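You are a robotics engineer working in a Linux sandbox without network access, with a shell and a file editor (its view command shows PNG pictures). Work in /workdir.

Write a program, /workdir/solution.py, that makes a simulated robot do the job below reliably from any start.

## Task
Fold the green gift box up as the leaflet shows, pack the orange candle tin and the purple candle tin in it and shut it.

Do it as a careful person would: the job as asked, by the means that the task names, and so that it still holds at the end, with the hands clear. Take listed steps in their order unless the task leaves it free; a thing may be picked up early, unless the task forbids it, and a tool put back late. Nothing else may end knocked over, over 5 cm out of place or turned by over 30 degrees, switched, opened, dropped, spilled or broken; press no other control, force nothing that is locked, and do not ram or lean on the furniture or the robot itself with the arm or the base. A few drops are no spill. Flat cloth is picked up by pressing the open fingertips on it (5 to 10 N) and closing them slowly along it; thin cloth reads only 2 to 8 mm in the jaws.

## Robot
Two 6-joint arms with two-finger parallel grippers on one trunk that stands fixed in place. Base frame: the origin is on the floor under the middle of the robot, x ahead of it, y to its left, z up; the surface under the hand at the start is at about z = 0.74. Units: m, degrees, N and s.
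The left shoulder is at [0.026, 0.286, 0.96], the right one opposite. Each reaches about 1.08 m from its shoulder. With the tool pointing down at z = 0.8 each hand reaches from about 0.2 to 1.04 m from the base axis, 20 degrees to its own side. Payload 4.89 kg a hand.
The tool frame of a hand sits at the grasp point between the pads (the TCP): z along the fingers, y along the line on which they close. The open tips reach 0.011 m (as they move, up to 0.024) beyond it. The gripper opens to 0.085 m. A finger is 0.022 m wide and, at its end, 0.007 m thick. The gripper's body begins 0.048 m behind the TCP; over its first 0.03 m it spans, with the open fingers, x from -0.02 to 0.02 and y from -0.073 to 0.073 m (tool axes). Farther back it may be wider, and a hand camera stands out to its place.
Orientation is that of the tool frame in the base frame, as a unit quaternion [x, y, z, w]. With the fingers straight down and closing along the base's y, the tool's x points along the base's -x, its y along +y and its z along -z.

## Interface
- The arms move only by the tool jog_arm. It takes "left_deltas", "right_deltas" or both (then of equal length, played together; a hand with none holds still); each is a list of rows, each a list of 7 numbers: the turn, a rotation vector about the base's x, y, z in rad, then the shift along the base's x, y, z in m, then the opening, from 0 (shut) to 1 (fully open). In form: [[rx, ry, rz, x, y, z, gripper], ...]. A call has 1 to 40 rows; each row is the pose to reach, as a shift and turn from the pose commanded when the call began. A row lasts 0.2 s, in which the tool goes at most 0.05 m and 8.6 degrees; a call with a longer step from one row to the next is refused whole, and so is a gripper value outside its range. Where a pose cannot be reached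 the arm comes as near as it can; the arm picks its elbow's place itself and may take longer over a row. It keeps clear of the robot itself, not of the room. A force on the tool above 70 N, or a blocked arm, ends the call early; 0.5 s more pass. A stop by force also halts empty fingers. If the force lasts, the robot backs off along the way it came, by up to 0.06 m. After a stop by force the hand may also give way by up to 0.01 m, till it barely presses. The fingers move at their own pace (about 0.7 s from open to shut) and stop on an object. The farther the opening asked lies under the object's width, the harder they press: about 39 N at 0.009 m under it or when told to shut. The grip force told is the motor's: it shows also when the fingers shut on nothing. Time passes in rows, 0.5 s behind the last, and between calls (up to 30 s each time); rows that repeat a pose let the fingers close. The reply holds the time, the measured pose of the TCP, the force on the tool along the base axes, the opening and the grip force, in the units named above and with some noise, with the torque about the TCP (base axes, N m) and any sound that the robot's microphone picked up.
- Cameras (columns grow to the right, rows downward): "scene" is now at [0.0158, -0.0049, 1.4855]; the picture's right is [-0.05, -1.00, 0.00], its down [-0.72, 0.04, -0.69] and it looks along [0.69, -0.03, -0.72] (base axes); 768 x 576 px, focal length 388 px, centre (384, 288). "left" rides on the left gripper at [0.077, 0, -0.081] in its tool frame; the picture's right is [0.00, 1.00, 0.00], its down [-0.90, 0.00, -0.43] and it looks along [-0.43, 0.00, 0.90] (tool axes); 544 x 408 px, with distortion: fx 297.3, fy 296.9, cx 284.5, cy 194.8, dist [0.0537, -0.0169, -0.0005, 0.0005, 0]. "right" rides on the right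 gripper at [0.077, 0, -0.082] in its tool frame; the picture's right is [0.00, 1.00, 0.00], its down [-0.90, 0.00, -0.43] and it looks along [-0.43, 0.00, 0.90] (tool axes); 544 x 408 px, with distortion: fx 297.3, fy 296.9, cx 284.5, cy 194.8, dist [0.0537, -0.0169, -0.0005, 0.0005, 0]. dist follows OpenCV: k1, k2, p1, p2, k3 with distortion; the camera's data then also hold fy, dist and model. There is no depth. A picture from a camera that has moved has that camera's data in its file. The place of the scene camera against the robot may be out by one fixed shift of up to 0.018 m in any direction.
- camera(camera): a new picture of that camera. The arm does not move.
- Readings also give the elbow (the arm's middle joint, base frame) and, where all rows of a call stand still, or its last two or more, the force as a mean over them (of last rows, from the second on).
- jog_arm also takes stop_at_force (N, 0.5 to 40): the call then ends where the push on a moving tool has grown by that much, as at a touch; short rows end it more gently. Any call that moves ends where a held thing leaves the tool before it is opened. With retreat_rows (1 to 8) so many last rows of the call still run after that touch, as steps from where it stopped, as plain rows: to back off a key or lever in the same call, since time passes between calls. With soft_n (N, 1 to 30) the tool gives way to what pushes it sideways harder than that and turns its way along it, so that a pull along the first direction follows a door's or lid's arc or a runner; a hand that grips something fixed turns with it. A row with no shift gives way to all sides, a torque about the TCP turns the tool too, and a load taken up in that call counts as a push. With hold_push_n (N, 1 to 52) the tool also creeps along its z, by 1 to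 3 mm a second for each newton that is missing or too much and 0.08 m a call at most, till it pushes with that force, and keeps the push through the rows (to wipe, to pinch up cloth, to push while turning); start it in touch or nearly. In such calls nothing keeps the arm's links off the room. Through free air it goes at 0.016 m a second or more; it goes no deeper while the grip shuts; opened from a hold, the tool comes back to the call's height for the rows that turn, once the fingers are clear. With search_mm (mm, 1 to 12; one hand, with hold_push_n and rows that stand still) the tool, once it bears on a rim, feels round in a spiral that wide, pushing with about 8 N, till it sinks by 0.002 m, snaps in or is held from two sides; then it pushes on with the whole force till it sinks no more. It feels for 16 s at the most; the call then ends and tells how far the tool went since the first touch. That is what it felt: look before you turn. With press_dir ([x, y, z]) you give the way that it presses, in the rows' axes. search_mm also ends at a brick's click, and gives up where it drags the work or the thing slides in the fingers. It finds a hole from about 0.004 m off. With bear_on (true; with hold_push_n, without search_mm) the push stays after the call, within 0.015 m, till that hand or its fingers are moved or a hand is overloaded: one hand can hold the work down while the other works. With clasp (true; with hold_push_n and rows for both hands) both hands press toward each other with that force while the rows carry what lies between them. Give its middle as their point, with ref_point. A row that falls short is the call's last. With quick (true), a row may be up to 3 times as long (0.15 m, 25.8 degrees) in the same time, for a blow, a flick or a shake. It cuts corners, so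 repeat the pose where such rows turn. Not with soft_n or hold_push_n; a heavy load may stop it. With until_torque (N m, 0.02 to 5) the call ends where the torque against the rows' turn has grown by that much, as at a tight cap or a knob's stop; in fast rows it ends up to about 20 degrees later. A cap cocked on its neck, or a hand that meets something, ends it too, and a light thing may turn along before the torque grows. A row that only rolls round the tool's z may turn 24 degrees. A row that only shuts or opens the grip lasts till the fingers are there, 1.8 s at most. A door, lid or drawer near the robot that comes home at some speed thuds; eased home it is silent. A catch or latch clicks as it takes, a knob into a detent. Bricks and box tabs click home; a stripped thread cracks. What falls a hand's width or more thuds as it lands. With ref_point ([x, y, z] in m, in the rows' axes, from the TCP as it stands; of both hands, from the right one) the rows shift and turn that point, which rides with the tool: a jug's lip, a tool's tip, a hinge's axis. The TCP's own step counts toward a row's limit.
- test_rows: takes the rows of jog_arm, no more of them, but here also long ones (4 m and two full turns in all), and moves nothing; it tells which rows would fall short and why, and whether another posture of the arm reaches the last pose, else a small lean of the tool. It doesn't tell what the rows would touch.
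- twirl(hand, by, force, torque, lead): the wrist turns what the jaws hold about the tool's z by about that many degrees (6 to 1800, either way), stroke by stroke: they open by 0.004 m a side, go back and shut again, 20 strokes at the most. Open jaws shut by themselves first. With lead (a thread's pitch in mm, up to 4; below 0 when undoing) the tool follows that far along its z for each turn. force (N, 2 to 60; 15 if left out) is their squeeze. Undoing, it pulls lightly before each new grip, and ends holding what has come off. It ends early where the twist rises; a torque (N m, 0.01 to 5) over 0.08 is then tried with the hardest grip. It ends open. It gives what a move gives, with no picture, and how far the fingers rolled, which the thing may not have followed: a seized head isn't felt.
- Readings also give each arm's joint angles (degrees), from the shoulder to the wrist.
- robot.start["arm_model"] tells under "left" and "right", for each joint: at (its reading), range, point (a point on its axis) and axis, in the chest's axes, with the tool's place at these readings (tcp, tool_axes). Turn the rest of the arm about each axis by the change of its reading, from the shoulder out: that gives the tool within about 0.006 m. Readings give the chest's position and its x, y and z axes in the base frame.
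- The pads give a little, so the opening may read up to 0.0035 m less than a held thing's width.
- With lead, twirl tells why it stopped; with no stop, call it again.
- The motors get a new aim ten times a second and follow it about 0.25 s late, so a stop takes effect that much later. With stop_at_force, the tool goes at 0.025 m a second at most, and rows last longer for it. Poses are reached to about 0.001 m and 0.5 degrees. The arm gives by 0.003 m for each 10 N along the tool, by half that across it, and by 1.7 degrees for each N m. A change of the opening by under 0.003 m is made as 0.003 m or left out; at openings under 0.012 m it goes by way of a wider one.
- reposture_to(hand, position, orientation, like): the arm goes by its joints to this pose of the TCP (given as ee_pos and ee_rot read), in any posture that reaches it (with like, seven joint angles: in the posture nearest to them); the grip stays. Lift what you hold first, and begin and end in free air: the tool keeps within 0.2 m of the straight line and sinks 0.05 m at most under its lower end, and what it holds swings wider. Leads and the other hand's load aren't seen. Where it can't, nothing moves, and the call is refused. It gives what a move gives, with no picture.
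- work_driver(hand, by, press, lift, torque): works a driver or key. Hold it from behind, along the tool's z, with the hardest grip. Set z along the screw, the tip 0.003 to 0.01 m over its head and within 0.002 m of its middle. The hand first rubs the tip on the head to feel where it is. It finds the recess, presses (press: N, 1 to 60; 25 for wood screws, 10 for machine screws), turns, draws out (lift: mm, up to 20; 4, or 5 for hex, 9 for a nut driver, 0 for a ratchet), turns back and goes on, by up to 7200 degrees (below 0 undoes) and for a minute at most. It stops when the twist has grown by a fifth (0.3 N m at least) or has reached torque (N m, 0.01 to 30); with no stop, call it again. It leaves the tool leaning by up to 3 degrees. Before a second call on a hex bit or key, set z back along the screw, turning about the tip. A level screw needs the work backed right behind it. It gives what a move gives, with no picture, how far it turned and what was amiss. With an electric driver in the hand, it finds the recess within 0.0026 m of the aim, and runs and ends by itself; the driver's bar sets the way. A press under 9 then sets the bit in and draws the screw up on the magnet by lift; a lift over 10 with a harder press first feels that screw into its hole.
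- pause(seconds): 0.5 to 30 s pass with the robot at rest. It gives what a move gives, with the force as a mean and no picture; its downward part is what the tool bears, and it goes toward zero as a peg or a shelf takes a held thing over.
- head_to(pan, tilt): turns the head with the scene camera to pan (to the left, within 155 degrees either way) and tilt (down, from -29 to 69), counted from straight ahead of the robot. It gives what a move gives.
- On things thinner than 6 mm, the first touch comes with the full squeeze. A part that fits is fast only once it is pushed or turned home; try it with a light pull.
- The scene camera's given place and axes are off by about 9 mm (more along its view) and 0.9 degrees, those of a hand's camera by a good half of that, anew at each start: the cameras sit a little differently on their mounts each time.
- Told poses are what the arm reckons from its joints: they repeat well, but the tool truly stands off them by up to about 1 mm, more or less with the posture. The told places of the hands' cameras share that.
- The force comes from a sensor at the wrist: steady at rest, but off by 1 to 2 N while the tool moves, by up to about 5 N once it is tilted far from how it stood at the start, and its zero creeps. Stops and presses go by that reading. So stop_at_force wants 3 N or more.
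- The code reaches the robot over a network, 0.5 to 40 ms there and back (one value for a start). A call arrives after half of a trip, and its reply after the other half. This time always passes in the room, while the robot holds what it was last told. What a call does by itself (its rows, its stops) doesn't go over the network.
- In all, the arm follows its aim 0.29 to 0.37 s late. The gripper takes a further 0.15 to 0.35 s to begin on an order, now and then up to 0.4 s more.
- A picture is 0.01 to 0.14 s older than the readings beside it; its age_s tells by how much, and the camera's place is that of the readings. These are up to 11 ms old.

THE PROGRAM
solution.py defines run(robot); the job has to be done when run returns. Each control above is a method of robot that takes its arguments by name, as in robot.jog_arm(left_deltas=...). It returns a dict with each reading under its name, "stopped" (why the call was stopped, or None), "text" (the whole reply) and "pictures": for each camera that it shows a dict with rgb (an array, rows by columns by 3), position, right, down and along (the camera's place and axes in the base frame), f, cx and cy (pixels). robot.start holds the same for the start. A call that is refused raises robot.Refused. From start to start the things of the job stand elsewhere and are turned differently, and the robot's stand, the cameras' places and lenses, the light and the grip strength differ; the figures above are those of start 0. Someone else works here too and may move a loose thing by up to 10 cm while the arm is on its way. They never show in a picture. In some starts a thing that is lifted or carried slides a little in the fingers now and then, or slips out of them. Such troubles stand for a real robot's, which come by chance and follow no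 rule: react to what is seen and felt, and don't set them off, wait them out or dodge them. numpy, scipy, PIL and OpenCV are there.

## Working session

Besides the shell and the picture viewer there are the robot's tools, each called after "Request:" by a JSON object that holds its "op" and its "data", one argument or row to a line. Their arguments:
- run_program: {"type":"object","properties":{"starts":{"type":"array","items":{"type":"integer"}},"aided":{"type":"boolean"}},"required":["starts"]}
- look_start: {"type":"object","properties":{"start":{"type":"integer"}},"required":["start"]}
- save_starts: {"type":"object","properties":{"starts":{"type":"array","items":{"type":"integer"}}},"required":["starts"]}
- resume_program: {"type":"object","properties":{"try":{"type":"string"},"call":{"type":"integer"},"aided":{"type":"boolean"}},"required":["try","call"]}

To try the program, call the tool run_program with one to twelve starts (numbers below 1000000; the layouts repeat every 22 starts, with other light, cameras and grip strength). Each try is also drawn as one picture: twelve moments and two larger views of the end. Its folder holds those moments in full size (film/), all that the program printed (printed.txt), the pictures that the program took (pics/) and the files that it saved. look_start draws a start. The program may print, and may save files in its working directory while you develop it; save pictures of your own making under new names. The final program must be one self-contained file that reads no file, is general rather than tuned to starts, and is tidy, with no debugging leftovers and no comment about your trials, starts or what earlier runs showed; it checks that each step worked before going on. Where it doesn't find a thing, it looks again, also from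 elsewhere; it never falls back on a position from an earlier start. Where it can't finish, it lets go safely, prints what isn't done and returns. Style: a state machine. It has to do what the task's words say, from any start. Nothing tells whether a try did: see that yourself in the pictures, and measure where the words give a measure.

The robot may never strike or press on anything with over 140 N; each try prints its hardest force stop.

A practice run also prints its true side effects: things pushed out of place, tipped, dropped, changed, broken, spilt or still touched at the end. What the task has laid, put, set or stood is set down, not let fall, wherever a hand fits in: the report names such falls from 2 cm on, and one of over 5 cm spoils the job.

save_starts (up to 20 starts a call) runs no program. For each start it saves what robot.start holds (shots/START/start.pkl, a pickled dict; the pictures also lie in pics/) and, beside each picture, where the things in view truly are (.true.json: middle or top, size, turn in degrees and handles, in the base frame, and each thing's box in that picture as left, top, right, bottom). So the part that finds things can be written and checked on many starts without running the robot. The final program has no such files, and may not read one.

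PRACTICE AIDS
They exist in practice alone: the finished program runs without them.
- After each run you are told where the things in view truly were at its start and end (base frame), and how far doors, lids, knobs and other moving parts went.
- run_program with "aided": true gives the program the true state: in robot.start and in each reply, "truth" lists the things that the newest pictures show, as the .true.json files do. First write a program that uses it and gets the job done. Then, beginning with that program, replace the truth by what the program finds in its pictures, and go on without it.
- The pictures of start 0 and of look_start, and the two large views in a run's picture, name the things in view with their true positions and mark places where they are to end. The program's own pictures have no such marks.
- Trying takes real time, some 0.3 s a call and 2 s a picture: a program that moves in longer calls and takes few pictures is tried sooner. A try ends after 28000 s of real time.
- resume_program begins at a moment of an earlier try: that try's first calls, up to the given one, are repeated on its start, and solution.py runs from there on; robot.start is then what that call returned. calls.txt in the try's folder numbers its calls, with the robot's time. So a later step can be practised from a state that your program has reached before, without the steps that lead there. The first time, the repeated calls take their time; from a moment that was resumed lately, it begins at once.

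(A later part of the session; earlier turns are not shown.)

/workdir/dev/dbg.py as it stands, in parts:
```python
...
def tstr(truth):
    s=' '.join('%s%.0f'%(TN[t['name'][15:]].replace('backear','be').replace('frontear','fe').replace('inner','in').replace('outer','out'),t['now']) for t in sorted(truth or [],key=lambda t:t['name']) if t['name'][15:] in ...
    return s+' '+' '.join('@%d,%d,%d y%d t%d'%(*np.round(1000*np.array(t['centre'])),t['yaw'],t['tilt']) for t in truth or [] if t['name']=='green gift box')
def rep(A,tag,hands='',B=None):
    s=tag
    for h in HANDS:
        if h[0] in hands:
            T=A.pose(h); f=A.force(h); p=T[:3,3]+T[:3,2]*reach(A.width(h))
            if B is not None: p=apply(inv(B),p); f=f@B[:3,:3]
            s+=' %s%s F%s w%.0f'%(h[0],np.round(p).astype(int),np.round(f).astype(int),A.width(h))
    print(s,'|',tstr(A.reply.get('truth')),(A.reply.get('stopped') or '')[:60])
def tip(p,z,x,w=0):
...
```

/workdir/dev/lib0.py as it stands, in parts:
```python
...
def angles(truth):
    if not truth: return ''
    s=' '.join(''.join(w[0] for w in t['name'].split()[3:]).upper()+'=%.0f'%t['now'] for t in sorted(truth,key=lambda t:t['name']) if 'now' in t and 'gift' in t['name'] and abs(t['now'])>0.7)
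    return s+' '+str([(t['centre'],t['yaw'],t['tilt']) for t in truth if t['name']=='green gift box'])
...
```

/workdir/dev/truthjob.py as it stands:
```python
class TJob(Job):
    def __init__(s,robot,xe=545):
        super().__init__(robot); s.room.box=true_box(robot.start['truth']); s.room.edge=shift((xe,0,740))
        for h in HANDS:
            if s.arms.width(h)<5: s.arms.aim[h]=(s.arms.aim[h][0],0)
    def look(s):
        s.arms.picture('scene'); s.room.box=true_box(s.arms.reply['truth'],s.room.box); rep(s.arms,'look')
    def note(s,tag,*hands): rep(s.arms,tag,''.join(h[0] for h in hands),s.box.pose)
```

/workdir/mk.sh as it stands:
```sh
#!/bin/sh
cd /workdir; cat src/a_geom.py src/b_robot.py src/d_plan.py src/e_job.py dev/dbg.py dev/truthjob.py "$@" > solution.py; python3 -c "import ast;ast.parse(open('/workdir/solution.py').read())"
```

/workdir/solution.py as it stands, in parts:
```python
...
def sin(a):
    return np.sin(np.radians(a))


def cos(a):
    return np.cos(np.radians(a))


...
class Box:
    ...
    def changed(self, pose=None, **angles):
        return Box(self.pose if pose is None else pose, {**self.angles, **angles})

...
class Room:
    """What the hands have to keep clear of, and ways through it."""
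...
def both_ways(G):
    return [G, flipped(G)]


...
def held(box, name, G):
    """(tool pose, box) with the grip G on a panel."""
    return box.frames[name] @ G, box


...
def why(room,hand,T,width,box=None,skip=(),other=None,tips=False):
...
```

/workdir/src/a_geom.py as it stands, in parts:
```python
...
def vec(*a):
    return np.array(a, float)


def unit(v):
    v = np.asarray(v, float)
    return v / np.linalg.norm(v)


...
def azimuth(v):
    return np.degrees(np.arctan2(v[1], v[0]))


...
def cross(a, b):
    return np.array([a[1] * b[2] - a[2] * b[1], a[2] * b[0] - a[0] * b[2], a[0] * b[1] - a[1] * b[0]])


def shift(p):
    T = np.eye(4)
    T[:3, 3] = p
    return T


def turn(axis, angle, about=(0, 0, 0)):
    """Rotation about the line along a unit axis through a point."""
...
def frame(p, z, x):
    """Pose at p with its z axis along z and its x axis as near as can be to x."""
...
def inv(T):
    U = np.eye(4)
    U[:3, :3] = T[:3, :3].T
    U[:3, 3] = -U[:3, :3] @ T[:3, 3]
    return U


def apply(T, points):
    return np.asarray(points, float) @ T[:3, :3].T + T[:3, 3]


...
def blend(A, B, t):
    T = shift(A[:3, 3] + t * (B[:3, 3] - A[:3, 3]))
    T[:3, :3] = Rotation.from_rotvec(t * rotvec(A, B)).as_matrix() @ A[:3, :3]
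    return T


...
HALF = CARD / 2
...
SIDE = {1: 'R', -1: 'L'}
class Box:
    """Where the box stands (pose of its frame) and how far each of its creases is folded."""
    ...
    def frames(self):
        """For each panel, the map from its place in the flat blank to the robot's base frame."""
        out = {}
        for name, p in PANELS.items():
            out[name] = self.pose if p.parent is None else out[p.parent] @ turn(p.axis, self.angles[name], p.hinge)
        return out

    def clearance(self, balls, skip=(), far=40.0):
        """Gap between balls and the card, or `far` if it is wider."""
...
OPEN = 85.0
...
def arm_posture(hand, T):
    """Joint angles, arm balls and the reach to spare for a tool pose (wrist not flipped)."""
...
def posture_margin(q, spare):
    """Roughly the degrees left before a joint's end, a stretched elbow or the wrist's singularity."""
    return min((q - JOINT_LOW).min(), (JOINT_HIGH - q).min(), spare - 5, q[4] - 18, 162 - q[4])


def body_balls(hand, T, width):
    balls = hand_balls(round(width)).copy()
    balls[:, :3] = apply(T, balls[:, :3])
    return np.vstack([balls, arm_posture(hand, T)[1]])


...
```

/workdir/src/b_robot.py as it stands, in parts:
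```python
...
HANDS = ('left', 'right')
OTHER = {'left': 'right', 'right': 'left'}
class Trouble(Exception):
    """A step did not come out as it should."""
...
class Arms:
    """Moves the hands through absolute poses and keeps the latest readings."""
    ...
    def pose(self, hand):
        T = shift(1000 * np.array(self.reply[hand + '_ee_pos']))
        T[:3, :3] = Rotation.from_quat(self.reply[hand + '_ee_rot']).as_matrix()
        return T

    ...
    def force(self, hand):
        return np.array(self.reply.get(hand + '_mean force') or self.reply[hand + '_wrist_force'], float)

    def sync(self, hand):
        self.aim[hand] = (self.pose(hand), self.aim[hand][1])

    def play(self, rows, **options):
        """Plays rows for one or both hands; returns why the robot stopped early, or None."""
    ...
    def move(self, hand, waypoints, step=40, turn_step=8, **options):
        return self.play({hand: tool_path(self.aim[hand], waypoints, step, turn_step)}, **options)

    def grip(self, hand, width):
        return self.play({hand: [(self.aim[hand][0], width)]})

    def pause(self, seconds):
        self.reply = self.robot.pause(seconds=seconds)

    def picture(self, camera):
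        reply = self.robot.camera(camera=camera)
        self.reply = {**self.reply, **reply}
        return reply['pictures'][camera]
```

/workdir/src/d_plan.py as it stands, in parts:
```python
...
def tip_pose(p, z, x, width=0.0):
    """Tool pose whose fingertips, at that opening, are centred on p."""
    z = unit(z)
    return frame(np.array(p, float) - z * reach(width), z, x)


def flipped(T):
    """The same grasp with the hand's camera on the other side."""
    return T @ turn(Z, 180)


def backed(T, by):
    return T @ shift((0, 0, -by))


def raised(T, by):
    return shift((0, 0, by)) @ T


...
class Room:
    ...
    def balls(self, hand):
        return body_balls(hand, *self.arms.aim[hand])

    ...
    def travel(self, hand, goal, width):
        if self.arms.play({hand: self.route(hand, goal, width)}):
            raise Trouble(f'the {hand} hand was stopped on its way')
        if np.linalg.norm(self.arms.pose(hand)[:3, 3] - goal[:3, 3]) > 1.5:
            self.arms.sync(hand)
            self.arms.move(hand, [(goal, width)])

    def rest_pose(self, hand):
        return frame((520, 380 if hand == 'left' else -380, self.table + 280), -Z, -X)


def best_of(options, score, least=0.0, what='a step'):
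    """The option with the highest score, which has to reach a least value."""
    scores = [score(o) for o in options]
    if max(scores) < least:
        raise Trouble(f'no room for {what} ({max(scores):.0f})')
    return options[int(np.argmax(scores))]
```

Request:
{"op": "resume_program", "data": {
  "try": "032_start10",
  "call": 116,
  "aided": true
}}

```text
start 10: the program ran to its end; ended at 329 s after 12 calls; force stops 0; side effects: gift box lid is still touched; gift box left dust is still touched; picture: runs/033_start10/film.png
truly, at the start (base frame, m): green gift box middle [0.75, -0.037, 0.741], turned -88.0 degrees; candle tin middle [0.921, 0.158, 0.751], turned 178.0 degrees; green gift box inside top [0.754, -0.037, 0.743], turned -88.0 degrees; candle tin middle [0.765, -0.329, 0.751], turned -92.0 degrees; green gift box left inner wall middle [0.744, 0.158, 0.741], turned to 0.0 degrees (shut 90.0, open 0.0); green gift box left front ear middle [0.661, 0.069, 0.741], turned to -0.0 degrees (shut 90.0, open 0.0); green gift box left wall top middle [0.745, 0.121, 0.741], turned to 0.0 degrees (shut 90.0, open 0.0); green gift box left outer wall middle [0.746, 0.085, 0.741], turned to -0.0 degrees (shut 90.0, open 0.0); dome nut middle [0.675, -0.655, 0.758], turned -90.0 degrees; green gift box left back ear middle [0.833, 0.074, 0.741], turned to 0.0 degrees (shut 90.0, open 0.0); green gift box front wall middle [0.663, -0.04, 0.741], turned to 0.0 degrees (shut 90.0, open 0.0); green gift box back wall middle [0.838, -0.035, 0.741], turned to -0.0 degrees (shut 90.0, open 0.0); green gift box left lid wing middle [0.92, 0.07, 0.741], turned to 0.0 degrees (shut 90.0, open 0.0); new cartridge middle [0.773, -0.635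, 0.774], turned -90.0 degrees
truly, at the end (base frame, m): green gift box middle [0.662, 0.001, 0.742], turned -90.0 degrees; green gift box inside top [0.666, 0.001, 0.743], turned -90.0 degrees; candle tin middle [0.765, -0.329, 0.751], turned -92.0 degrees; green gift box left lid wing middle [0.719, 0.103, 0.861], turned to 0.0 degrees (shut 90.0, open 0.0); green gift box lid middle [0.719, 0.001, 0.861], turned to 2.5 degrees (shut 90.0, open 0.0); green gift box tuck flap middle [0.719, 0.001, 0.943], turned to 0.0 degrees (shut 90.0, open 0.0); green gift box left back ear middle [0.694, 0.091, 0.775], turned to 76.7 degrees (shut 90.0, open 0.0); green gift box back wall middle [0.718, 0.001, 0.775], turned to 87.6 degrees (shut 90.0, open 0.0); green gift box left front ear middle [0.628, 0.088, 0.776], turned to 84.4 degrees (shut 90.0, open 0.0); green gift box left outer wall middle [0.662, 0.123, 0.742], turned to 0.3 degrees (shut 90.0, open 0.0); green gift box right lid wing middle [0.72, -0.101, 0.861], turned to -1.5 degrees (shut 90.0, open 0.0); green gift box front wall middle [0.605, 0.001, 0.775], turned to 83.9 degrees (shut 90.0, open 0.0); green gift box right wall top middle [0.662, -0.084, 0.809], turned to 76.1 degrees (shut 90.0, open 0.0); green gift box left wall top middle [0.662, 0.16, 0.742], turned to 0.3 degrees (shut 90.0, open 0.0); green gift box right back ear middle [0.694, -0.084, 0.775], turned to 89.5 degrees (shut 90.0, open 0.0); green gift box right inner wall middle [0.662, -0.081, 0.777], turned to 103.1 degrees (shut 90.0, open 0.0)
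truly, parts that move: green gift box left inner wall turns from 90 (shut) to 0 (open) degrees: 0 at the start, 0 to 0 on the way, -0 at the end; green gift box left front ear turns from 90 (shut) to 0 (open) degrees: -0 at the start, -0 to 84.5 on the way, 84.4 at the end; green gift box left wall top turns from 90 (shut) to 0 (open) degrees: 0 at the start, 0 to 0.3 on the way, 0.3 at the end; green gift box left outer wall turns from 90 (shut) to 0 (open) degrees: -0 at the start, -0 to 10.2 on the way, 0.3 at the end; green gift box left back ear turns from 90 (shut) to 0 (open) degrees: 0 at the start, 0 to 76.7 on the way, 76.7 at the end; green gift box front wall turns from 90 (shut) to 0 (open) degrees: 0 at the start, 0 to 85.6 on the way, 83.9 at the end; green gift box back wall turns from 90 (shut) to 0 (open) degrees: -0 at the start, -0 to 88.6 on the way, 87.6 at the end; green gift box left lid wing turns from 90 (shut) to 0 (open) degrees: 0 at the start, 0 to 0.8 on the way, 0 at the end
phi135 [] r[70  0 38] F[0 1 3] w41 | back87 front84 lid3 beR90 feR90 inR44 outR90 topR89 @662,1,741 y-90 t0 
phi150 [] r[74  0 30] F[0 0 3] w30 | back88 front84 lid3 beR90 feR90 inR59 outR90 topR91 @662,1,741 y-90 t0 
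phi162 [] r[78 -1 24] F[0 0 2] w24 | back88 front84 lid3 beR89 feR89 inR72 outR89 topR90 @662,1,741 y-90 t0 
phi171 [] r[80  0 24] F[-3 -1  6] w20 | back88 front84 lid3 beR89 feR89 inR79 outR89 topR87 @662,1,741 y-90 t0 
phi177 [] r[84  0 24] F[-2 -1  9] w14 | back88 front84 lid2 beR89 feR89 inR103 outR90 topR71 @662,0,741 y-90 t0 
phi183 [] r[85  0 23] F[-3 -1  8] w9 | back87 front84 lid3 beR90 feR90 inR105 outR90 topR75 @662,1,741 y-90 t0 
look | back88 front84 lid2 beR90 inR103 topR76 @662,1,742 y-90 t0
```

```bash
cd /workdir && tail -3 runs/033_start10/calls.txt; cat > dev/e20.py <<'EOF'
ONLY=('front','back','lid','outerR','topR','innerR','backearR','frontearR')
def snd(A):
    return ' '+' '.join(l for l in A.reply['text'].split('\n') if not l.startswith(('left','right','chest','head','time')))
def run(robot):
    J=TJob(robot); A=J.arms; R=J.room; s=1; hand='right'
    B=shift((662,1,741.45))@turn(Z,-90); J.room.box=Box(B,dict(front=84,back=88,outerR=90,topR=76,innerR=103))
    T=B@tip_pose((84.5,-5,85),-Z,-Y,0)
    R.travel(hand,T,0); A.picture(hand)
    for f in (4,6,10):
        A.move(hand,[(raised(T,-22),0)],step=2,stop_at_force=f); J.note('press'+snd(A),hand)
    print(A.reply['text'][:300])
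    A.move(hand,[(raised(T,0),0)]); J.note('off'+snd(A),hand)
    T=B@frame((10,-20,130),vec(0.35,0.15,-1),-X); R.travel(hand,T,85); A.picture(hand)
EOF
./mk.sh dev/e20.py
```

```text
126 327.9 s jog_arm
127 328.8 s jog_arm
128 328.8 s camera
```

Request:
{"op": "resume_program", "data": {
  "try": "033_start10",
  "call": 128,
  "aided": true
}}

```text
start 10: the program ran to its end; ended at 341 s after 8 calls; force stops 0; side effects: gift box lid is still touched; gift box left dust is still touched; picture: runs/034_start10/film.png
truly, at the start (base frame, m): green gift box middle [0.75, -0.037, 0.741], turned -88.0 degrees; candle tin middle [0.921, 0.158, 0.751], turned 178.0 degrees; green gift box inside top [0.754, -0.037, 0.743], turned -88.0 degrees; candle tin middle [0.765, -0.329, 0.751], turned -92.0 degrees; green gift box left inner wall middle [0.744, 0.158, 0.741], turned to 0.0 degrees (shut 90.0, open 0.0); green gift box left front ear middle [0.661, 0.069, 0.741], turned to -0.0 degrees (shut 90.0, open 0.0); green gift box left wall top middle [0.745, 0.121, 0.741], turned to 0.0 degrees (shut 90.0, open 0.0); green gift box left outer wall middle [0.746, 0.085, 0.741], turned to -0.0 degrees (shut 90.0, open 0.0); dome nut middle [0.675, -0.655, 0.758], turned -90.0 degrees; green gift box left back ear middle [0.833, 0.074, 0.741], turned to 0.0 degrees (shut 90.0, open 0.0); green gift box front wall middle [0.663, -0.04, 0.741], turned to 0.0 degrees (shut 90.0, open 0.0); green gift box back wall middle [0.838, -0.035, 0.741], turned to -0.0 degrees (shut 90.0, open 0.0); green gift box left lid wing middle [0.92, 0.07, 0.741], turned to 0.0 degrees (shut 90.0, open 0.0); new cartridge middle [0.773, -0.635, 0.774],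 turned -90.0 degrees
truly, at the end (base frame, m): green gift box middle [0.663, 0.001, 0.742], turned -90.0 degrees; green gift box inside top [0.667, 0.001, 0.743], turned -90.0 degrees; candle tin middle [0.765, -0.329, 0.751], turned -92.0 degrees; green gift box left lid wing middle [0.719, 0.103, 0.861], turned to 0.0 degrees (shut 90.0, open 0.0); green gift box lid middle [0.719, 0.001, 0.861], turned to 1.9 degrees (shut 90.0, open 0.0); green gift box tuck flap middle [0.719, 0.001, 0.943], turned to 0.0 degrees (shut 90.0, open 0.0); green gift box right wall top middle [0.663, -0.084, 0.809], turned to 80.9 degrees (shut 90.0, open 0.0); green gift box front wall middle [0.608, 0.001, 0.775], turned to 87.9 degrees (shut 90.0, open 0.0); green gift box right inner wall middle [0.663, -0.08, 0.777], turned to 98.4 degrees (shut 90.0, open 0.0); green gift box right lid wing middle [0.72, -0.101, 0.861], turned to -1.5 degrees (shut 90.0, open 0.0); green gift box right front ear middle [0.632, -0.084, 0.774], turned to 89.5 degrees (shut 90.0, open 0.0); green gift box back wall middle [0.718, 0.001, 0.775], turned to 88.2 degrees (shut 90.0, open 0.0); green gift box right outer wall middle [0.663, -0.088, 0.775], turned to 89.6 degrees (shut 90.0, open 0.0); green gift box left back ear middle [0.695, 0.091, 0.774], turned to 76.7 degrees (shut 90.0, open 0.0); green gift box right back ear middle [0.694, -0.084, 0.774], turned to 89.5 degrees (shut 90.0, open 0.0); green gift box left front ear middle [0.632, 0.088, 0.774], turned to 84.4 degrees (shut 90.0, open 0.0)
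truly, parts that move: green gift box left inner wall turns from 90 (shut) to 0 (open) degrees: 0 at the start, 0 to 0 on the way, 0 at the end; green gift box left front ear turns from 90 (shut) to 0 (open) degrees: -0 at the start, -0 to 84.4 on the way, 84.4 at the end; green gift box left wall top turns from 90 (shut) to 0 (open) degrees: 0 at the start, 0 to 0.3 on the way, 0.3 at the end; green gift box left outer wall turns from 90 (shut) to 0 (open) degrees: -0 at the start, -0 to 0.3 on the way, 0.3 at the end; green gift box left back ear turns from 90 (shut) to 0 (open) degrees: 0 at the start, 0 to 76.7 on the way, 76.7 at the end; green gift box front wall turns from 90 (shut) to 0 (open) degrees: 0 at the start, 0 to 87.9 on the way, 87.9 at the end; green gift box back wall turns from 90 (shut) to 0 (open) degrees: -0 at the start, -0 to 88.2 on the way, 88.2 at the end; green gift box left lid wing turns from 90 (shut) to 0 (open) degrees: 0 at the start, 0 to 0.5 on the way, 0 at the end
press heard: click, click stopped in row 11 (right hand): the force on the tool changed by as much as was asked; the commanded pose now lies on the row's line, as far along as the tool got r[84 -5 69] F[0 1 0] w0 | back88 front87 lid2 beR90 feR90 inR98 outR90 topR81 @663,1,741 y-90 t0 stopped in row 11 (right hand): the force on the tool change
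press stopped in row 4 (right hand): the force on the tool changed by as much as was asked; the commanded pose now lies on the row's line, as far along as the tool got r[84 -5 69] F[0 1 2] w0 | back88 front88 lid2 beR90 feR90 inR98 outR90 topR81 @663,1,742 y-90 t0 stopped in row 4 (right hand): the force on the tool changed
press stopped in row 4 (right hand): the force on the tool changed by as much as was asked; the commanded pose now lies on the row's line, as far along as the tool got r[83 -5 69] F[0 1 2] w0 | back88 front88 lid2 beR90 feR90 inR98 outR90 topR81 @663,1,742 y-90 t0 stopped in row 4 (right hand): the force on the tool changed
time_s: 336.9
left_ee_pos: [0.7186, 0.0694, 0.8957]
left_ee_rot: [0.653, 0.654, -0.27, 0.27]
left_wrist_force: [-0.8, -1.7, 0.8]
left_ft_torque: [0.19, -0.09, 0.0]
left_grip_width: 0.0029
left_gripper_force: 36.5
left_joint angles: [3.9, 37.3, 0.0, 90.0, 131.4, 45.2, -84.3]
left_elbow: [0.317, 0.395
off  r[85 -5 85] F[ 0  0 -1] w0 | back88 front88 lid2 beR90 feR90 inR98 outR90 topR81 @663,1,742 y-90 t0
```

```bash
cd /workdir && cat > /tmp/t.py <<'EOF'
import sys; sys.argv=['x']
exec(open('/workdir/solution.py').read())
class A: aim={}
R=Room(A()); 
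for xb in (665,765):
  B=shift((xb,0,741.45))@turn(Z,-90)
  box=Box(B,dict(front=88,back=85,lid=-5,**{n+s:90 for n in('frontear','backear','outer','top','inner','wing') for s in 'RL'}))
  for lean in (0,25,45):
    for G in both_ways(tip_pose((15,225.5+18,0),-vec(sin(lean),cos(lean),0),X)):
        print(xb,lean,G[0,0].round(1),end=': ')
        for t in (0,90,110,125,140):
            T,b=held(box.changed(tuck=t),'tuck',G); w=why(R,'right',T,3,b,('tuck',)); print('|',t,w[5:8],w[w.index('table')+5:].replace('frontear','fe'),end=' ')
        print()
EOF
python3 /tmp/t.py
```

```text
665 0 1.0: | 0 38   224  | 90 41   59  | 110 19   -40  | 125 6 q  -98 base -2 front -1 feR 2 outerR -2 innerR 6 | 140 -2   -142 base -6 front -35 feR -6 outerR -14 topR -13 innerR -8 
665 0 -1.0: | 0 38   224  | 90 41   59  | 110 19   -40  | 125 6 q  -98 base -2 front -1 feR 2 outerR -2 innerR 6 | 140 -2   -142 base -6 front -35 feR -3 outerR -7 topR 9 innerR 3 feL 1 outerL 1 topL -4 innerL -5 
665 25 0.9: | 0 46   214  | 90 34   54  | 110 13   -36  | 125 2 q  -93 front -3 feR 0 wingR 9 outerR -2 topR -1 innerR 0 | 140 -5   -136 base 5 front -34 back 11 lid 10 feR -39 backearR 11 wingR 6 outerR -36 topR -36 innerR -38 
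665 25 -0.9: | 0 46   214  | 90 34   54  | 110 13   -36  | 125 2 q  -93 front -3 feR 0 wingR 9 outerR -2 topR -1 innerR 0 | 140 -5   -136 base 5 front -34 back 11 lid 10 feR -39 backearR 11 wingR 6 outerR -36 topR -36 innerR -38 
665 45 0.7: | 0 26   195  | 90 34   44 wingR 2 | 110 15   -27 wingR -6 | 125 5 q  -71 wingR -8 topR 11 innerR 12 | 140 -3   -103 front 8 back 5 lid -0 feR -8 backearR 5 wingR -8 outerR -11 topR -15 innerR -14 
665 45 -0.7: | 0 26   202  | 90 34   44 wingR 2 | 110 15   -27 wingR -6 | 125 5 q  -71 front 6 wingR -8 topR 11 innerR 12 | 140 -3   -103 front -13 back 5 lid -0 feR -7 backearR 5 wingR -8 outerR -8 topR -12 innerR -11 
765 0 1.0: | 0 -42  224  | 90 46   59  | 110 30   -40  | 125 19   -99 base 5 front 0 feR 9 outerR 5 | 140 2 q  -143 base 2 front -35 feR -6 outerR -14 topR -13 innerR -8 
765 0 -1.0: | 0 -42  224  | 90 46   59  | 110 30   -40  | 125 19   -99 base 5 front 0 feR 9 outerR 5 | 140 2 q  -143 base 2 front -35 feR 11 topR 9 innerR 7 feL 1 outerL 1 topL -4 innerL -5 
765 25 0.9: | 0 14   214  | 90 45   54  | 110 25   -36  | 125 15   -93 front -3 feR 0 wingR 9 outerR -2 topR -1 innerR 0 | 140 11   -135 base 5 front -34 back 11 lid 10 feR -39 backearR 11 wingR 6 outerR -36 topR -36 innerR -38 
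765 25 -0.9: | 0 14   214  | 90 45   54  | 110 25   -36  | 125 15   -93 front -3 feR 0 wingR 9 outerR -2 topR -1 innerR 0 | 140 11   -135 base 5 front -34 back 11 lid 10 feR -39 backearR 11 wingR 6 outerR -36 topR -36 innerR -38 
765 45 0.7: | 0 26   195  | 90 35   44 wingR 2 | 110 28   -27 wingR -6 | 125 19   -71 wingR -8 topR 11 innerR 12 | 140 13   -102 front 8 back 5 lid -0 feR -8 backearR 5 wingR -8 outerR -11 topR -15 innerR -14 
765 45 -0.7: | 0 26   202  | 90 35   44 wingR 2 | 110 28   -27 wingR -6 | 125 19   -71 front 6 wingR -8 topR 11 innerR 12 | 140 13   -102 front -13 back 5 lid -0 feR -7 backearR 5 wingR -8 outerR -8 topR -12 innerR -11 
```

```bash
cd /workdir && cat > src/e_job.py <<'EOF'


# ------------------------------------------------------------------ grips on the card

HAND_OF = {1: 'right', -1: 'left'}
TIN_RADIUS, TIN_HEIGHT = 27.5, 22.0


def wall_grip(u, lean=0.0, depth=40.0):
    """Pinch on the front wall at u, with the hand leaning toward +u by `lean`."""
    return tip_pose((u, -54 - depth, 0), -vec(sin(lean), -cos(lean), 0), X)


def back_grip(s, u, v, lean):
    """Pinch from the lid's end of the blank, with the hand leaning toward side s."""
    return tip_pose((s * u, v, 0), -vec(s * sin(lean), cos(lean), 0), X)


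def ear_grip(wall, s, lean, along=27.0, up=32.0):
    return back_grip(s, 85 + along, 54 + up, lean) if wall == 'back' else wall_grip(s * (85 + along), s * lean, up)


def jaws(a, b, side):
    """(pose, opening) that puts the ends of the two pads at a and b; the camera is toward `side`."""
    width = np.linalg.norm(a - b)
    z = cross(side, a - b)
    return tip_pose((a + b) / 2, z * -np.sign(z[2]), side, width), width


def both_ways(G):
    return [G, flipped(G)]


def rest_angle(folded):
    """Where a crease that was held for a while springs back to."""
    return 0.64 * folded - 5


def steps(a, b, by=7.0):
    return np.linspace(a, b, int(np.ceil(abs(b - a) / by)) + 1)[1:]


def held(box, name, G):
    """(tool pose, box) with the grip G on a panel."""
    return box.frames[name] @ G, box


def carried(box, pose, n=6):
    return [box.changed(blend(box.pose, pose, k / n)) for k in range(n + 1)]


class Job:
    def __init__(self, robot):
        self.arms = Arms(robot)
        self.room = Room(self.arms)
        self.grips = {}

    @property
    def box(self):
        return self.room.box

    def place(self, inside, y, yaw):
        """Pose of the box with its middle so far inside the table's edge."""
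        edge = self.room.edge
        return shift((*apply(edge, (inside, y, 0))[:2], self.room.table + HALF)) @ turn(Z, azimuth(edge[:3, 0]) + yaw)

    def retire(self, hand):
        self.room.travel(hand, self.room.rest_pose(hand), OPEN)

    def pinch(self, hand, name, G, opening=45, back=55, box=None):
        T = held(box or self.box, name, G)[0]
        self.room.travel(hand, backed(T, back), opening)
        self.arms.move(hand, [(T, opening)], step=15)
        self.arms.grip(hand, 0)
        self.grips[hand] = (name, G)
        self.note('pinch', hand)
        if not 1.5 < self.arms.width(hand) < 5:
            raise Trouble(f'the {hand} hand missed the card')

    def unpinch(self, hand, opening=35, back=55):
        self.arms.grip(hand, opening)
        self.arms.move(hand, [(backed(self.arms.aim[hand][0], back), opening)], step=20)
        self.arms.sync(hand)
        del self.grips[hand]

    def let_go(self, hand):
        if hand in self.grips:
            self.unpinch(hand)
        self.retire(hand)

    def guide(self, hand, boxes, lift=0.0, **kw):
        """Takes a pinched panel through its places in a run of box states."""
        name, G = self.grips[hand]
        self.arms.move(hand, [(raised(b.frames[name] @ G, lift), 0) for b in boxes], **kw)
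        self.room.box = boxes[-1]

    def crease(self, hand, hinge, most, lift=0.0):
        """Bends a crease past its place, lets the card set, and eases it back to just above its rest."""
        box = self.box
        self.guide(hand, [box.changed(**{hinge: a}) for a in steps(box.angles[hinge], most)], lift)
        self.arms.pause(12)
        self.note('crease', hand)
        self.guide(hand, [box.changed(**{hinge: a}) for a in steps(most, rest_angle(most) + 4)], lift)

    def raise_front(self):
        """One hand holds the base down while the other lifts the front wall by its edge, then pinches it."""
        arms, room, box = self.arms, self.room, self.box
        B, options = box.pose, []
        for hand in HANDS:
            for u in (-30, 30):
                for G in both_ways(wall_grip(u, 0, 42)):
                    P = B @ tip_pose((u, -131, -HALF), -Z, G[:3, 0])
                    way = [P, raised(P, 60)] + [held(box.changed(front=a), 'front', G)[0] for a in (40, 72)]
                    margin = min(posture_margin(*arm_posture(hand, T)[::2]) for T in way)
                    if margin < 5:
                        continue
                    other = np.vstack([body_balls(hand, T, 0) for T in (P, raised(shift(40 * B[:3, 1]) @ P, 60))])
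                    for az in range(0, 181, 45):
                        d = vec(cos(az), sin(az), 0)
                        for H in both_ways(B @ tip_pose((u, 20, HALF + 5), -Z * cos(30) - d * sin(30), d, 42)):
                            score = min(margin, 20, room.clearance(OTHER[hand], H, 42, other=other, tips=False))
                            options.append((score + 3 * (hand == 'right'), hand, P, G, H))
        _, hand, P, G, H = best_of(options, lambda o: o[0], 4, 'lifting the front wall')
        holder = OTHER[hand]
        room.travel(holder, raised(H, 15), 42)
        arms.play({holder: [(raised(H, 1), 42)] * 8}, hold_push_n=30, bear_on=True, press_dir=[0, 0, -1])
        room.travel(hand, raised(P, 20), 0)
        arms.move(hand, [(raised(P, -0.3), 0)], step=10)
        arms.play({hand: [arms.aim[hand]] * 8}, hold_push_n=9, press_dir=B[:3, 1].tolist(), bear_on=True)

        def edge(a):
            return B[:3, :3] @ vec(0, -66.5 * cos(a), 66.5 * sin(a))
        for a0, a1 in ((0, 7), (7, 15), (15, 27), (27, 42), (42, 60)):
            rows = [(shift(edge(a) - edge(a0)) @ arms.aim[hand][0], 0) for a in np.linspace(a0, a1, 5)[1:]]
            arms.play({hand: rows}, hold_push_n=9, press_dir=(-unit(edge((a0 + a1) / 2))).tolist(), bear_on=True)
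        self.note('lifted', hand)
        T = arms.aim[hand][0]
        arms.move(hand, [(shift(B[:3, :3] @ d) @ T, w) for d, w in (((0, -10, 20), 0), ((0, -45, 30), 60))])
        arms.sync(hand)
        self.look()
        self.pinch(hand, 'front', G, 60, 45, self.box.changed(front=40))
        arms.move(holder, [(raised(arms.aim[holder][0], 30), 42)])
        arms.sync(holder)
        room.box = self.box.changed(front=40)
        self.retire(holder)

    def carry(self, hand, pose, front):
        box = self.box.changed(front=front)
        self.guide(hand, [self.box, box, box.changed(pose)], lift=1, step=18, turn_step=6)
        self.note('carried', hand)

    def fold_front(self):
        (hand, (_, G)), = self.grips.items()
        box = self.box.changed(front=72)

        def score(pose):
            states = carried(box, pose) + [box.changed(pose, front=a) for a in (100, 120, 140)]
            return self.room.score(hand, [(held(b, 'front', G)[0], None) for b in states])
        options = [self.place(90, y, yaw) for yaw in (-90, -105, -75, -120, -60, -135, -45) for y in (0, -50, 50)]
        self.carry(hand, best_of(options, lambda p: min(score(p), 15), 3, 'folding the front wall'), 72)
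        self.crease(hand, 'front', 142, lift=1)

    def fold_back(self):
        room, s = self.room, -1
        hand, (holder,) = HAND_OF[s], self.grips
        self.carry(holder, self.place(80, 70 * s, 0), 88)
        self.let_go(holder)
        self.look()
        box, name = self.box, 'backear' + SIDE[s]
        G = best_of(both_ways(ear_grip('back', s, 45, 21, 30)), lambda G: min(
            posture_margin(*arm_posture(hand, held(box.changed(back=a), name, G)[0])[::2]) for a in (25, 60, 100, 140)))
        self.pinch(hand, name, G, 70, 70, box.changed(back=25))
        box = box.changed(shift(30 * room.edge[:3, 0]) @ box.pose)
        self.guide(hand, [self.box.changed(back=42), box.changed(back=45)], lift=1, step=8)
        self.crease(hand, 'back', 142, lift=1)
        self.unpinch(hand, 40, 60)
        self.retire(hand)
        self.look()

    def hold_front(self, s, pose=None):
        """The hand of side s takes the front wall, and brings the box to a pose."""
        hand, box = HAND_OF[s], self.box
        way = carried(box, box.pose if pose is None else pose)
        G = best_of(both_ways(wall_grip(s * 40, s * 30, 36)),
                    lambda G: self.room.score(hand, [held(b, 'front', G) for b in way], skip=('front',)) + s * G[0, 0] * 5, -10)
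        self.pinch(hand, 'front', G)
        if pose is not None:
            self.carry(hand, pose, 86)
        self.guide(hand, [self.box], lift=-1)
        self.look()

    def hold_lid(self, s):
        """The hand of side s takes the lid by its corner."""
        hand, box = HAND_OF[s], self.box
        G = best_of(both_ways(back_grip(s, 52, 192, 45)), lambda G: s * G[0, 0] + self.room.score(
            hand, [held(box.changed(back=a), 'lid', G) for a in (box.angles['back'], 92)], skip=('lid', 'tuck', 'wing' + SIDE[s])))
        self.pinch(hand, 'lid', G, 60, 70)

    def fold_flap(self, hand, name, grips, most):
        """Creases an ear, a wing or the tuck as far as there is room for."""
        box, other = self.box, self.room.balls(OTHER[hand])

        def score(option):
            G, far = option
            way = [held(box.changed(**{name: e}), name, G) for e in (0, 45, 90, far - 12, far)]
            return min(self.room.score(hand, way, skip=(name,), other=other), 3) + (far - most) / 5
        G, far = best_of([(G, most - less) for grip in grips for G in both_ways(grip) for less in (0, 6, 12, 18, 24)],
                         score, -3, 'folding the ' + name)
        self.pinch(hand, name, G)
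        self.crease(hand, name, far)
        self.unpinch(hand)
        self.look()

    def fold_ear(self, wall, s):
        leans = (30, 35, 42) if wall == 'back' else (15, 25)
        self.fold_flap(HAND_OF[s], wall + 'ear' + SIDE[s], [ear_grip(wall, s, lean) for lean in leans], 142)

    def fold_wing(self, s):
        self.fold_flap(HAND_OF[s], 'wing' + SIDE[s], [back_grip(s, 104, 180, lean) for lean in (35, 45, 55)], 142)

    def fold_tuck(self, s):
        self.fold_flap(HAND_OF[s], 'tuck', [back_grip(s, 20, 245, lean) for lean in (0, 15, 30)], 122)

    def roll_side(self, s):
        """Raises a side wall and rolls its inner half down over the ears, while the other hand holds the lid."""
        arms, hand, holder = self.arms, HAND_OF[s], HAND_OF[-s]
        box = self.box.changed(back=91, lid=0)
        B = box.pose

        def at(p):
            return vec(s * p[0], 0, p[1])

        def nose(r, a, elevation):
            p = vec(88.3, 0) + r * vec(cos(a), sin(a)) + HALF * vec(sin(a), -cos(a)) + 7 * vec(sin(elevation), -cos(elevation))
            return B @ tip_pose(at(p), -at((cos(elevation), sin(elevation))), -Y), 0

        def astride(outer, inner):
            T, width = jaws(at(outer), at(inner), -Y)
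            return B @ T, width

        def on_inner(fold, d):
            top = min(90, 0.72 * fold)
            return (vec(88.3, 67) + 6.8 * vec(-sin(top), cos(top)) + d * vec(-sin(fold), cos(fold))
                    + HALF * vec(cos(fold), sin(fold)))

        self.guide(holder, [box, box.changed(B @ turn(Y, -s * 10, (-s * 88.3, 0, 0)))], step=10, turn_step=4)
        under = nose(118, 8, 40)
        self.room.travel(hand, shift(45 * s * B[:3, 0]) @ under[0], 0)
        arms.move(hand, [under, nose(118, 17, 40)], step=12)
        self.guide(holder, [box], lift=-1.5, step=10, turn_step=4)
        arms.move(hand, [nose(*p) for p in ((115, 30, 36), (105, 50, 30), (80, 70, 30), (60, 85, 30), (50, 90, 30))], step=10)
        outer = vec(90, 45)
        way = [astride(outer, outer + w * vec(-sin(30), cos(30))) for w in (20, 45, 71)]
        way += [astride((90, z), on_inner(fold, 45)) for fold, z in ((67, 45), (90, 45), (112, 42))]
        for fold, d in ((135, 43), (150, 44), (162, 45), (171, 46), (177, 47), (183, 48)):
            way.append(astride((90, on_inner(fold, d)[1]), on_inner(fold, d)))
        arms.move(hand, [row for row in way for _ in range(3)], step=8, turn_step=6)
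        self.note('rolled', hand)
        arms.grip(hand, 24)
        over = B @ tip_pose(at((84.5, 85)), -Z, -Y)
        arms.move(hand, [(raised(over, 5), 24)], step=20)
        arms.grip(hand, 0)
        arms.move(hand, [(raised(over, -26), 0)], step=3, stop_at_force=10)
        self.note('pressed', hand)
        arms.move(hand, [(raised(over, 20), 0)])
        self.room.box = box.changed(**{name + SIDE[s]: 90 for name in ('outer', 'top', 'inner', 'frontear', 'backear')})

    def pack(self, hand, tin, first):
        """Sets a tin down in the box; the first one is then slid aside to make room."""
        arms, room, B = self.arms, self.room, self.box.pose
        s = 1 if hand == 'right' else -1
        spot, angle = ((s * 16, 8), 0) if first else ((s * 20, -2), 25 * s)
        down = B @ tip_pose((*spot, HALF + 11), -Z, vec(sin(angle), -cos(angle), 0), 55)
        T = tip_pose((*tin, room.table + 11), -Z, down[:3, 0], 55)
        room.travel(hand, raised(T, 60), OPEN)
        arms.move(hand, [(T, OPEN)], step=15)
        self.note('before', hand)
        arms.grip(hand, 50)
        arms.move(hand, [(raised(T, 110), 50)], step=25)
        arms.pause(1)
        print(arms.force(hand), arms.width(hand))
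        room.travel(hand, raised(down, 110), 50)
        arms.move(hand, [(raised(down, 10), 50)], step=20)
        arms.move(hand, [(raised(down, -3), 50)], step=3, stop_at_force=4)
        self.note('set', hand)
        arms.grip(hand, 61)
        arms.move(hand, [(raised(down, 75), 61)], step=20)
        if first:
            push = [B @ tip_pose((s * u, 8, z), -Z, -Y) for u, z in ((-25, 85), (-25, 8), (2.5, 8), (-5, 12), (-5, 90))]
            arms.move(hand, [(push[0], 0)] * 5)
            arms.move(hand, [(T, 0) for T in push[1:]], step=10)
        self.retire(hand)

    def shut(self, hand):
        """Takes the lid's front edge between the fingers, squeezes the tuck in and lowers it into the box."""
        arms, box = self.arms, self.box
        B, tuck = box.pose, box.angles['tuck']
        lean = 90 - box.angles['back']
        side = -X if hand == 'left' else X

        def points(lid, tuck, a=30, b=45):
            F = box.changed(np.eye(4), lid=lid + lean, tuck=tuck).frames
            return apply(F['lid'], (0, 225.5 - a, -HALF)), apply(F['tuck'], (0, 225.5 + b, -HALF))

        def pushing(lid, tilt=0.0, off=0.0):
            a = points(lid, tuck)[0] + off * Y
            T, width = jaws(a, a - 84 * vec(0, cos(tilt), sin(tilt)), side)
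            return B @ T, width

        def squeezing(lid, tuck):
            T, width = jaws(*points(lid, tuck), side)
            return B @ T, width
        start = pushing(box.angles['lid'] - lean, 0, 8)
        self.room.travel(hand, raised(start[0], 65), 84)
        arms.move(hand, [start], step=20)
        self.note('behind', hand)
        arms.move(hand, [pushing(lid, t) for lid, t in ((0, 0), (15, -5), (28, -10), (40, -15))], step=10)
        self.note('pushed', hand)
        for lid, t in ((40, tuck), (43, 85), (46, 98), (50, 110), (56, 120), (68, 118)):
            arms.move(hand, [squeezing(lid, t)] * 3, step=8, turn_step=5)
            self.note(f'{lid},{t}', hand)
        arms.move(hand, [pushing(70, 20)] * 4, step=8, turn_step=5)
        self.note('open', hand)
        arms.move(hand, [pushing(lid, t) for lid, t in ((80, 5), (88, -10))], step=8, turn_step=5)
        self.note('down', hand)
        arms.move(hand, [pushing(99, -10)], step=3, stop_at_force=8)
        self.note('home', hand)
        arms.pause(15)
        self.note('held', hand)
        arms.move(hand, [(raised(arms.aim[hand][0], 30), 84)], step=3)
        self.retire(hand)
EOF
python3 - <<'EOF'
s=open('/workdir/dev/dbg.py').read()
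s=s.replace("print(s,'|',tstr(A.reply.get('truth')),(A.reply.get('stopped') or '')[:60])","print(s,'|',tstr(A.reply.get('truth')),(A.reply.get('stopped') or '')[:22],*[l for l in A.reply.get('text','').split('\\n') if l.startswith('heard')])")
open('/workdir/dev/dbg.py','w').write(s)
s=open('/workdir/dev/truthjob.py').read()
s+='''    def holding(s,hand,name):
        s.look(); s.grips[hand]=(name,inv(s.box.frames[name])@s.arms.pose(hand))
    def tins(s):
        return [1000*np.array(t['centre'][:2]) for t in s.arms.reply['truth'] if t['name']=='candle tin']
'''
open('/workdir/dev/truthjob.py','w').write(s)
EOF
cat > dev/e21.py <<'EOF'
ONLY=('front','back','lid','topR','innerR','topL','innerL','tuck','wingL','wingR')
def run(robot):
    J=TJob(robot); J.holding('left','front')
    J.let_go('left'); J.look(); J.hold_lid(-1); J.roll_side(1); J.retire('right'); J.look()
    J.hold_lid(1); J.let_go('left'); J.look(); J.roll_side(-1); J.retire('left'); J.let_go('right'); J.look()
    J.pack('left',(921,158),True); J.look(); print(J.tins())
    J.pack('right',(765,-329),False); J.look(); print(J.tins())
EOF
./mk.sh dev/e21.py
```

```text
(no output)
```

Request:
{"op": "resume_program", "data": {
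  "try": "030_start10",
  "call": 97,
  "aided": true
}}

```text
start 10: the program ran to its end; ended at 433 s after 72 calls; force stops 0; side effects: none; picture: runs/035_start10/film.png
truly, at the start (base frame, m): green gift box middle [0.75, -0.037, 0.741], turned -88.0 degrees; candle tin middle [0.921, 0.158, 0.751], turned 178.0 degrees; green gift box inside top [0.754, -0.037, 0.743], turned -88.0 degrees; candle tin middle [0.765, -0.329, 0.751], turned -92.0 degrees; green gift box left inner wall middle [0.744, 0.158, 0.741], turned to 0.0 degrees (shut 90.0, open 0.0); green gift box left front ear middle [0.661, 0.069, 0.741], turned to -0.0 degrees (shut 90.0, open 0.0); green gift box left wall top middle [0.745, 0.121, 0.741], turned to 0.0 degrees (shut 90.0, open 0.0); green gift box left outer wall middle [0.746, 0.085, 0.741], turned to -0.0 degrees (shut 90.0, open 0.0); dome nut middle [0.675, -0.655, 0.758], turned -90.0 degrees; green gift box left back ear middle [0.833, 0.074, 0.741], turned to 0.0 degrees (shut 90.0, open 0.0); green gift box front wall middle [0.663, -0.04, 0.741], turned to 0.0 degrees (shut 90.0, open 0.0); green gift box back wall middle [0.838, -0.035, 0.741], turned to -0.0 degrees (shut 90.0, open 0.0); green gift box left lid wing middle [0.92, 0.07, 0.741], turned to 0.0 degrees (shut 90.0, open 0.0); new cartridge middle [0.773, -0.635, 0.774], turned -90.0 degrees
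truly, at the end (base frame, m): green gift box middle [0.672, 0.007, 0.741], turned -91.0 degrees; candle tin middle [0.677, 0.041, 0.754], turned 177.0 degrees; green gift box inside top [0.676, 0.007, 0.743], turned -91.0 degrees; candle tin middle [0.67, -0.014, 0.754], turned -93.0 degrees; green gift box left lid wing middle [0.733, 0.107, 0.861], turned to -1.1 degrees (shut 90.0, open 0.0); green gift box right lid wing middle [0.729, -0.096, 0.861], turned to -0.4 degrees (shut 90.0, open 0.0); green gift box left wall top middle [0.674, 0.092, 0.81], turned to 69.5 degrees (shut 90.0, open 0.0); green gift box right wall top middle [0.671, -0.079, 0.809], turned to 80.1 degrees (shut 90.0, open 0.0); green gift box left front ear middle [0.643, 0.092, 0.774], turned to 89.5 degrees (shut 90.0, open 0.0); green gift box left outer wall middle [0.674, 0.095, 0.775], turned to 89.9 degrees (shut 90.0, open 0.0); green gift box right front ear middle [0.64, -0.078, 0.774], turned to 89.5 degrees (shut 90.0, open 0.0); green gift box left inner wall middle [0.674, 0.088, 0.778], turned to 108.9 degrees (shut 90.0, open 0.0); dome nut middle [0.675, -0.655, 0.758], turned -90.0 degrees; green gift box right outer wall middle [0.671, -0.082, 0.775], turned to 89.6 degrees (shut 90.0, open 0.0); green gift box right inner wall middle [0.671, -0.075, 0.777], turned to 99.2 degrees (shut 90.0, open 0.0); green gift box left back ear middle [0.705, 0.091, 0.774], turned to 89.5 degrees (shut 90.0, open 0.0)
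truly, parts that move: green gift box left inner wall turns from 90 (shut) to 0 (open) degrees: 0 at the start, 0 to 109.4 on the way, 108.9 at the end; green gift box left front ear turns from 90 (shut) to 0 (open) degrees: -0 at the start, -0 to 89.5 on the way, 89.5 at the end; green gift box left wall top turns from 90 (shut) to 0 (open) degrees: 0 at the start, 0 to 97.5 on the way, 69.5 at the end; green gift box left outer wall turns from 90 (shut) to 0 (open) degrees: -0 at the start, -0 to 89.9 on the way, 89.9 at the end; green gift box left back ear turns from 90 (shut) to 0 (open) degrees: 0 at the start, 0 to 89.5 on the way, 89.5 at the end; green gift box front wall turns from 90 (shut) to 0 (open) degrees: 0 at the start, 0 to 88 on the way, 88 at the end; green gift box back wall turns from 90 (shut) to 0 (open) degrees: -0 at the start, -0 to 89.5 on the way, 88.6 at the end; green gift box left lid wing turns from 90 (shut) to 0 (open) degrees: 0 at the start, -1.1 to 0.1 on the way, -1.1 at the end
look | back72 front86 @666,1,742 y-90 t0 
look |  @665,1,741 y-90 t0 
pinch l[-52  97 132] F[ 2 -1  2] w3 | back72 front84 @665,1,742 y-90 t0 
rolled r[85  1 25] F[-3 -4 14] w10 | back87 front85 lid4 inR100 wingR-2 topR80 @662,1,741 y-89 t0  heard: click, click
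pressed r[84  0 70] F[0 0 2] w0 | back88 front88 lid3 inR99 wingR-1 topR80 tuck-2 @663,1,742 y-89 t0 stopped in row 10 (rig
look | back89 front88 lid2 inR99 wingR-1 topR80 tuck-1 @663,1,742 y-90 t0 
pinch r[ 52  54 138] F[-2 -1  1] w3 | back89 lid2 inR99 topR80 tuck-1 @664,1,742 y-90 t0 
look | back89 front88 lid2 inR99 topR80 tuck-1 @665,2,742 y-90 t0 
rolled l[-82   1  28] F[12 -3 17] w20 | back89 front88 inL77 wingL-1 topL88 lid2 topR80 tuck-1 @666,3,741 y-91 t0 
pressed l[-84   0  70] F[0 0 2] w0 | back90 front88 inL109 wingL-1 topL70 lid2 topR80 tuck-2 @666,1,742 y-91 t0 stopped in row 11 (lef
look | inL109 wingL-1 topL69 inR99 topR80 @666,1,741 y-91 t0 
before l[-162  252   18] F[1 1 1] w85 | back90 inL109 wingL-1 topL69 lid1 tuck-1 @666,1,741 y-91 t0 
[-0.1 -0.3 -1. ] 55.300000000000004
set l[-17   8  13] F[0 0 0] w55 | back89 front88 inL109 topL69 lid-3 inR99 topR80 @669,1,742 y-91 t0 stopped in row 5 (left
look | inL109 wingL-1 topL69 inR99 topR80 @672,7,741 y-91 t0 
[array([677.,  41.]), array([ 765., -329.])]
before r[334  99  18] F[-1  0  1] w85 | back89 front88 lid-1 inR99 topR80 @672,7,741 y-91 t0 
[-0.1  0.2 -1. ] 54.4
set r[21 -1 24] F[0 1 2] w54 | back89 front88 inL109 topL70 lid-1 inR99 topR80 @672,7,741 y-91 t0 stopped in row 3 (righ
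look | inL109 wingL-1 topL70 inR99 topR80 @672,7,741 y-91 t0 
[array([677.,  41.]), array([670., -14.])]
```

```bash
cd /workdir && sed -n 112,140p runs/035_start10/calls.txt | tr '\n' ';' | cut -c1-900; python3 - <<'EOF'
s=open('/workdir/dev/truthjob.py').read()
s=s.replace("        super().__init__(robot);","        super().__init__(Spy(robot));")
s='''class Spy:
    def __init__(s,r): s.r=r; s.start=r.start; s.Refused=r.Refused; s.verbose=False
    def __getattr__(s,n):
        f=getattr(s.r,n)
        def g(**k):
            r=f(**k); h=[l for l in r.get('text','').split('\\n') if l.startswith('heard')]
            if h: print('   >>',r['time_s'],*h,tstr(r.get('truth')))
            return r
        return g
'''+s
open('/workdir/dev/truthjob.py','w').write(s)
s=open('/workdir/dev/dbg.py').read()
s=s.replace(",*[l for l in A.reply.get('text','').split('\\n') if l.startswith('heard')])",")")
open('/workdir/dev/dbg.py','w').write(s)
EOF
```

```text
112 315.0 s jog_arm;113 317.1 s jog_arm;114 318.5 s jog_arm;115 320.0 s jog_arm;116 322.6 s jog_arm;117 323.4 s jog_arm;118 325.9 s jog_arm;119 325.9 s camera;120 330.6 s jog_arm;121 332.3 s jog_arm;122 334.1 s jog_arm;123 335.4 s jog_arm;124 336.6 s jog_arm;125 341.3 s jog_arm;126 341.3 s camera;127 342.8 s jog_arm;128 345.0 s jog_arm;129 346.9 s jog_arm;130 348.1 s jog_arm;131 352.2 s jog_arm;132 361.5 s jog_arm;133 363.5 s jog_arm;134 365.6 s jog_arm;135 367.1 s jog_arm;136 368.3 s jog_arm;137 371.0 s jog_arm;138 371.8 s jog_arm;139 374.3 s jog_arm;140 375.5 s jog_arm;
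```

```bash
cd /workdir && cat > dev/e22.py <<'EOF'
ONLY=('topL','innerL','outerL')
def run(robot):
    J=TJob(robot); arms=J.arms; s=-1; hand='left'; B=shift((665,2,741.45))@turn(Z,-90); J.room.box=J.box.changed(B)
    def at(p): return vec(s * p[0], 0, p[1])
    def astride(outer, inner):
        T, width = jaws(at(outer), at(inner), -Y)
        return B @ T, width
    def on_inner(fold, d):
        top = min(90, 0.72 * fold)
        return (vec(88.3, 67) + 6.8 * vec(-sin(top), cos(top)) + d * vec(-sin(fold), cos(fold)) + HALF * vec(cos(fold), sin(fold)))
    outer = vec(90, 45)
    way = [astride(outer, outer + w * vec(-sin(30), cos(30))) for w in (20, 45, 71)]
    way += [astride((90, z), on_inner(fold, 45)) for fold, z in ((67, 45), (90, 45), (112, 42))]
    for fold, d in ((135, 43), (150, 43)):
        way.append(astride((90, on_inner(fold, d)[1]), on_inner(fold, d)))
    arms.move(hand, [row for row in way for _ in range(3)], step=8, turn_step=6); J.note('150',hand)
    for w,z in ((25,27),(20,27),(16,27),(12,27),(12,24),(12,21),(12,18)):
        arms.move(hand,[astride((90,z),(90-w,z))]*4); J.note('w%d z%d'%(w,z),hand)
    T=arms.aim[hand][0]; c=apply(B,at((84,18)))
    T=turn(B[:3,0],-25,c)@T
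    arms.move(hand,[(raised(T,8),12)],step=5,turn_step=3); J.note('lean',hand)
    arms.move(hand,[(raised(T,-14),12)],step=3,stop_at_force=12); J.note('palm',hand)
    arms.grip(hand,24); J.note('open',hand)
    arms.move(hand,[(raised(backed(arms.aim[hand][0],80),10),24)],step=20); J.note('out',hand)
EOF
./mk.sh dev/e22.py
```

```text
(no output)
```

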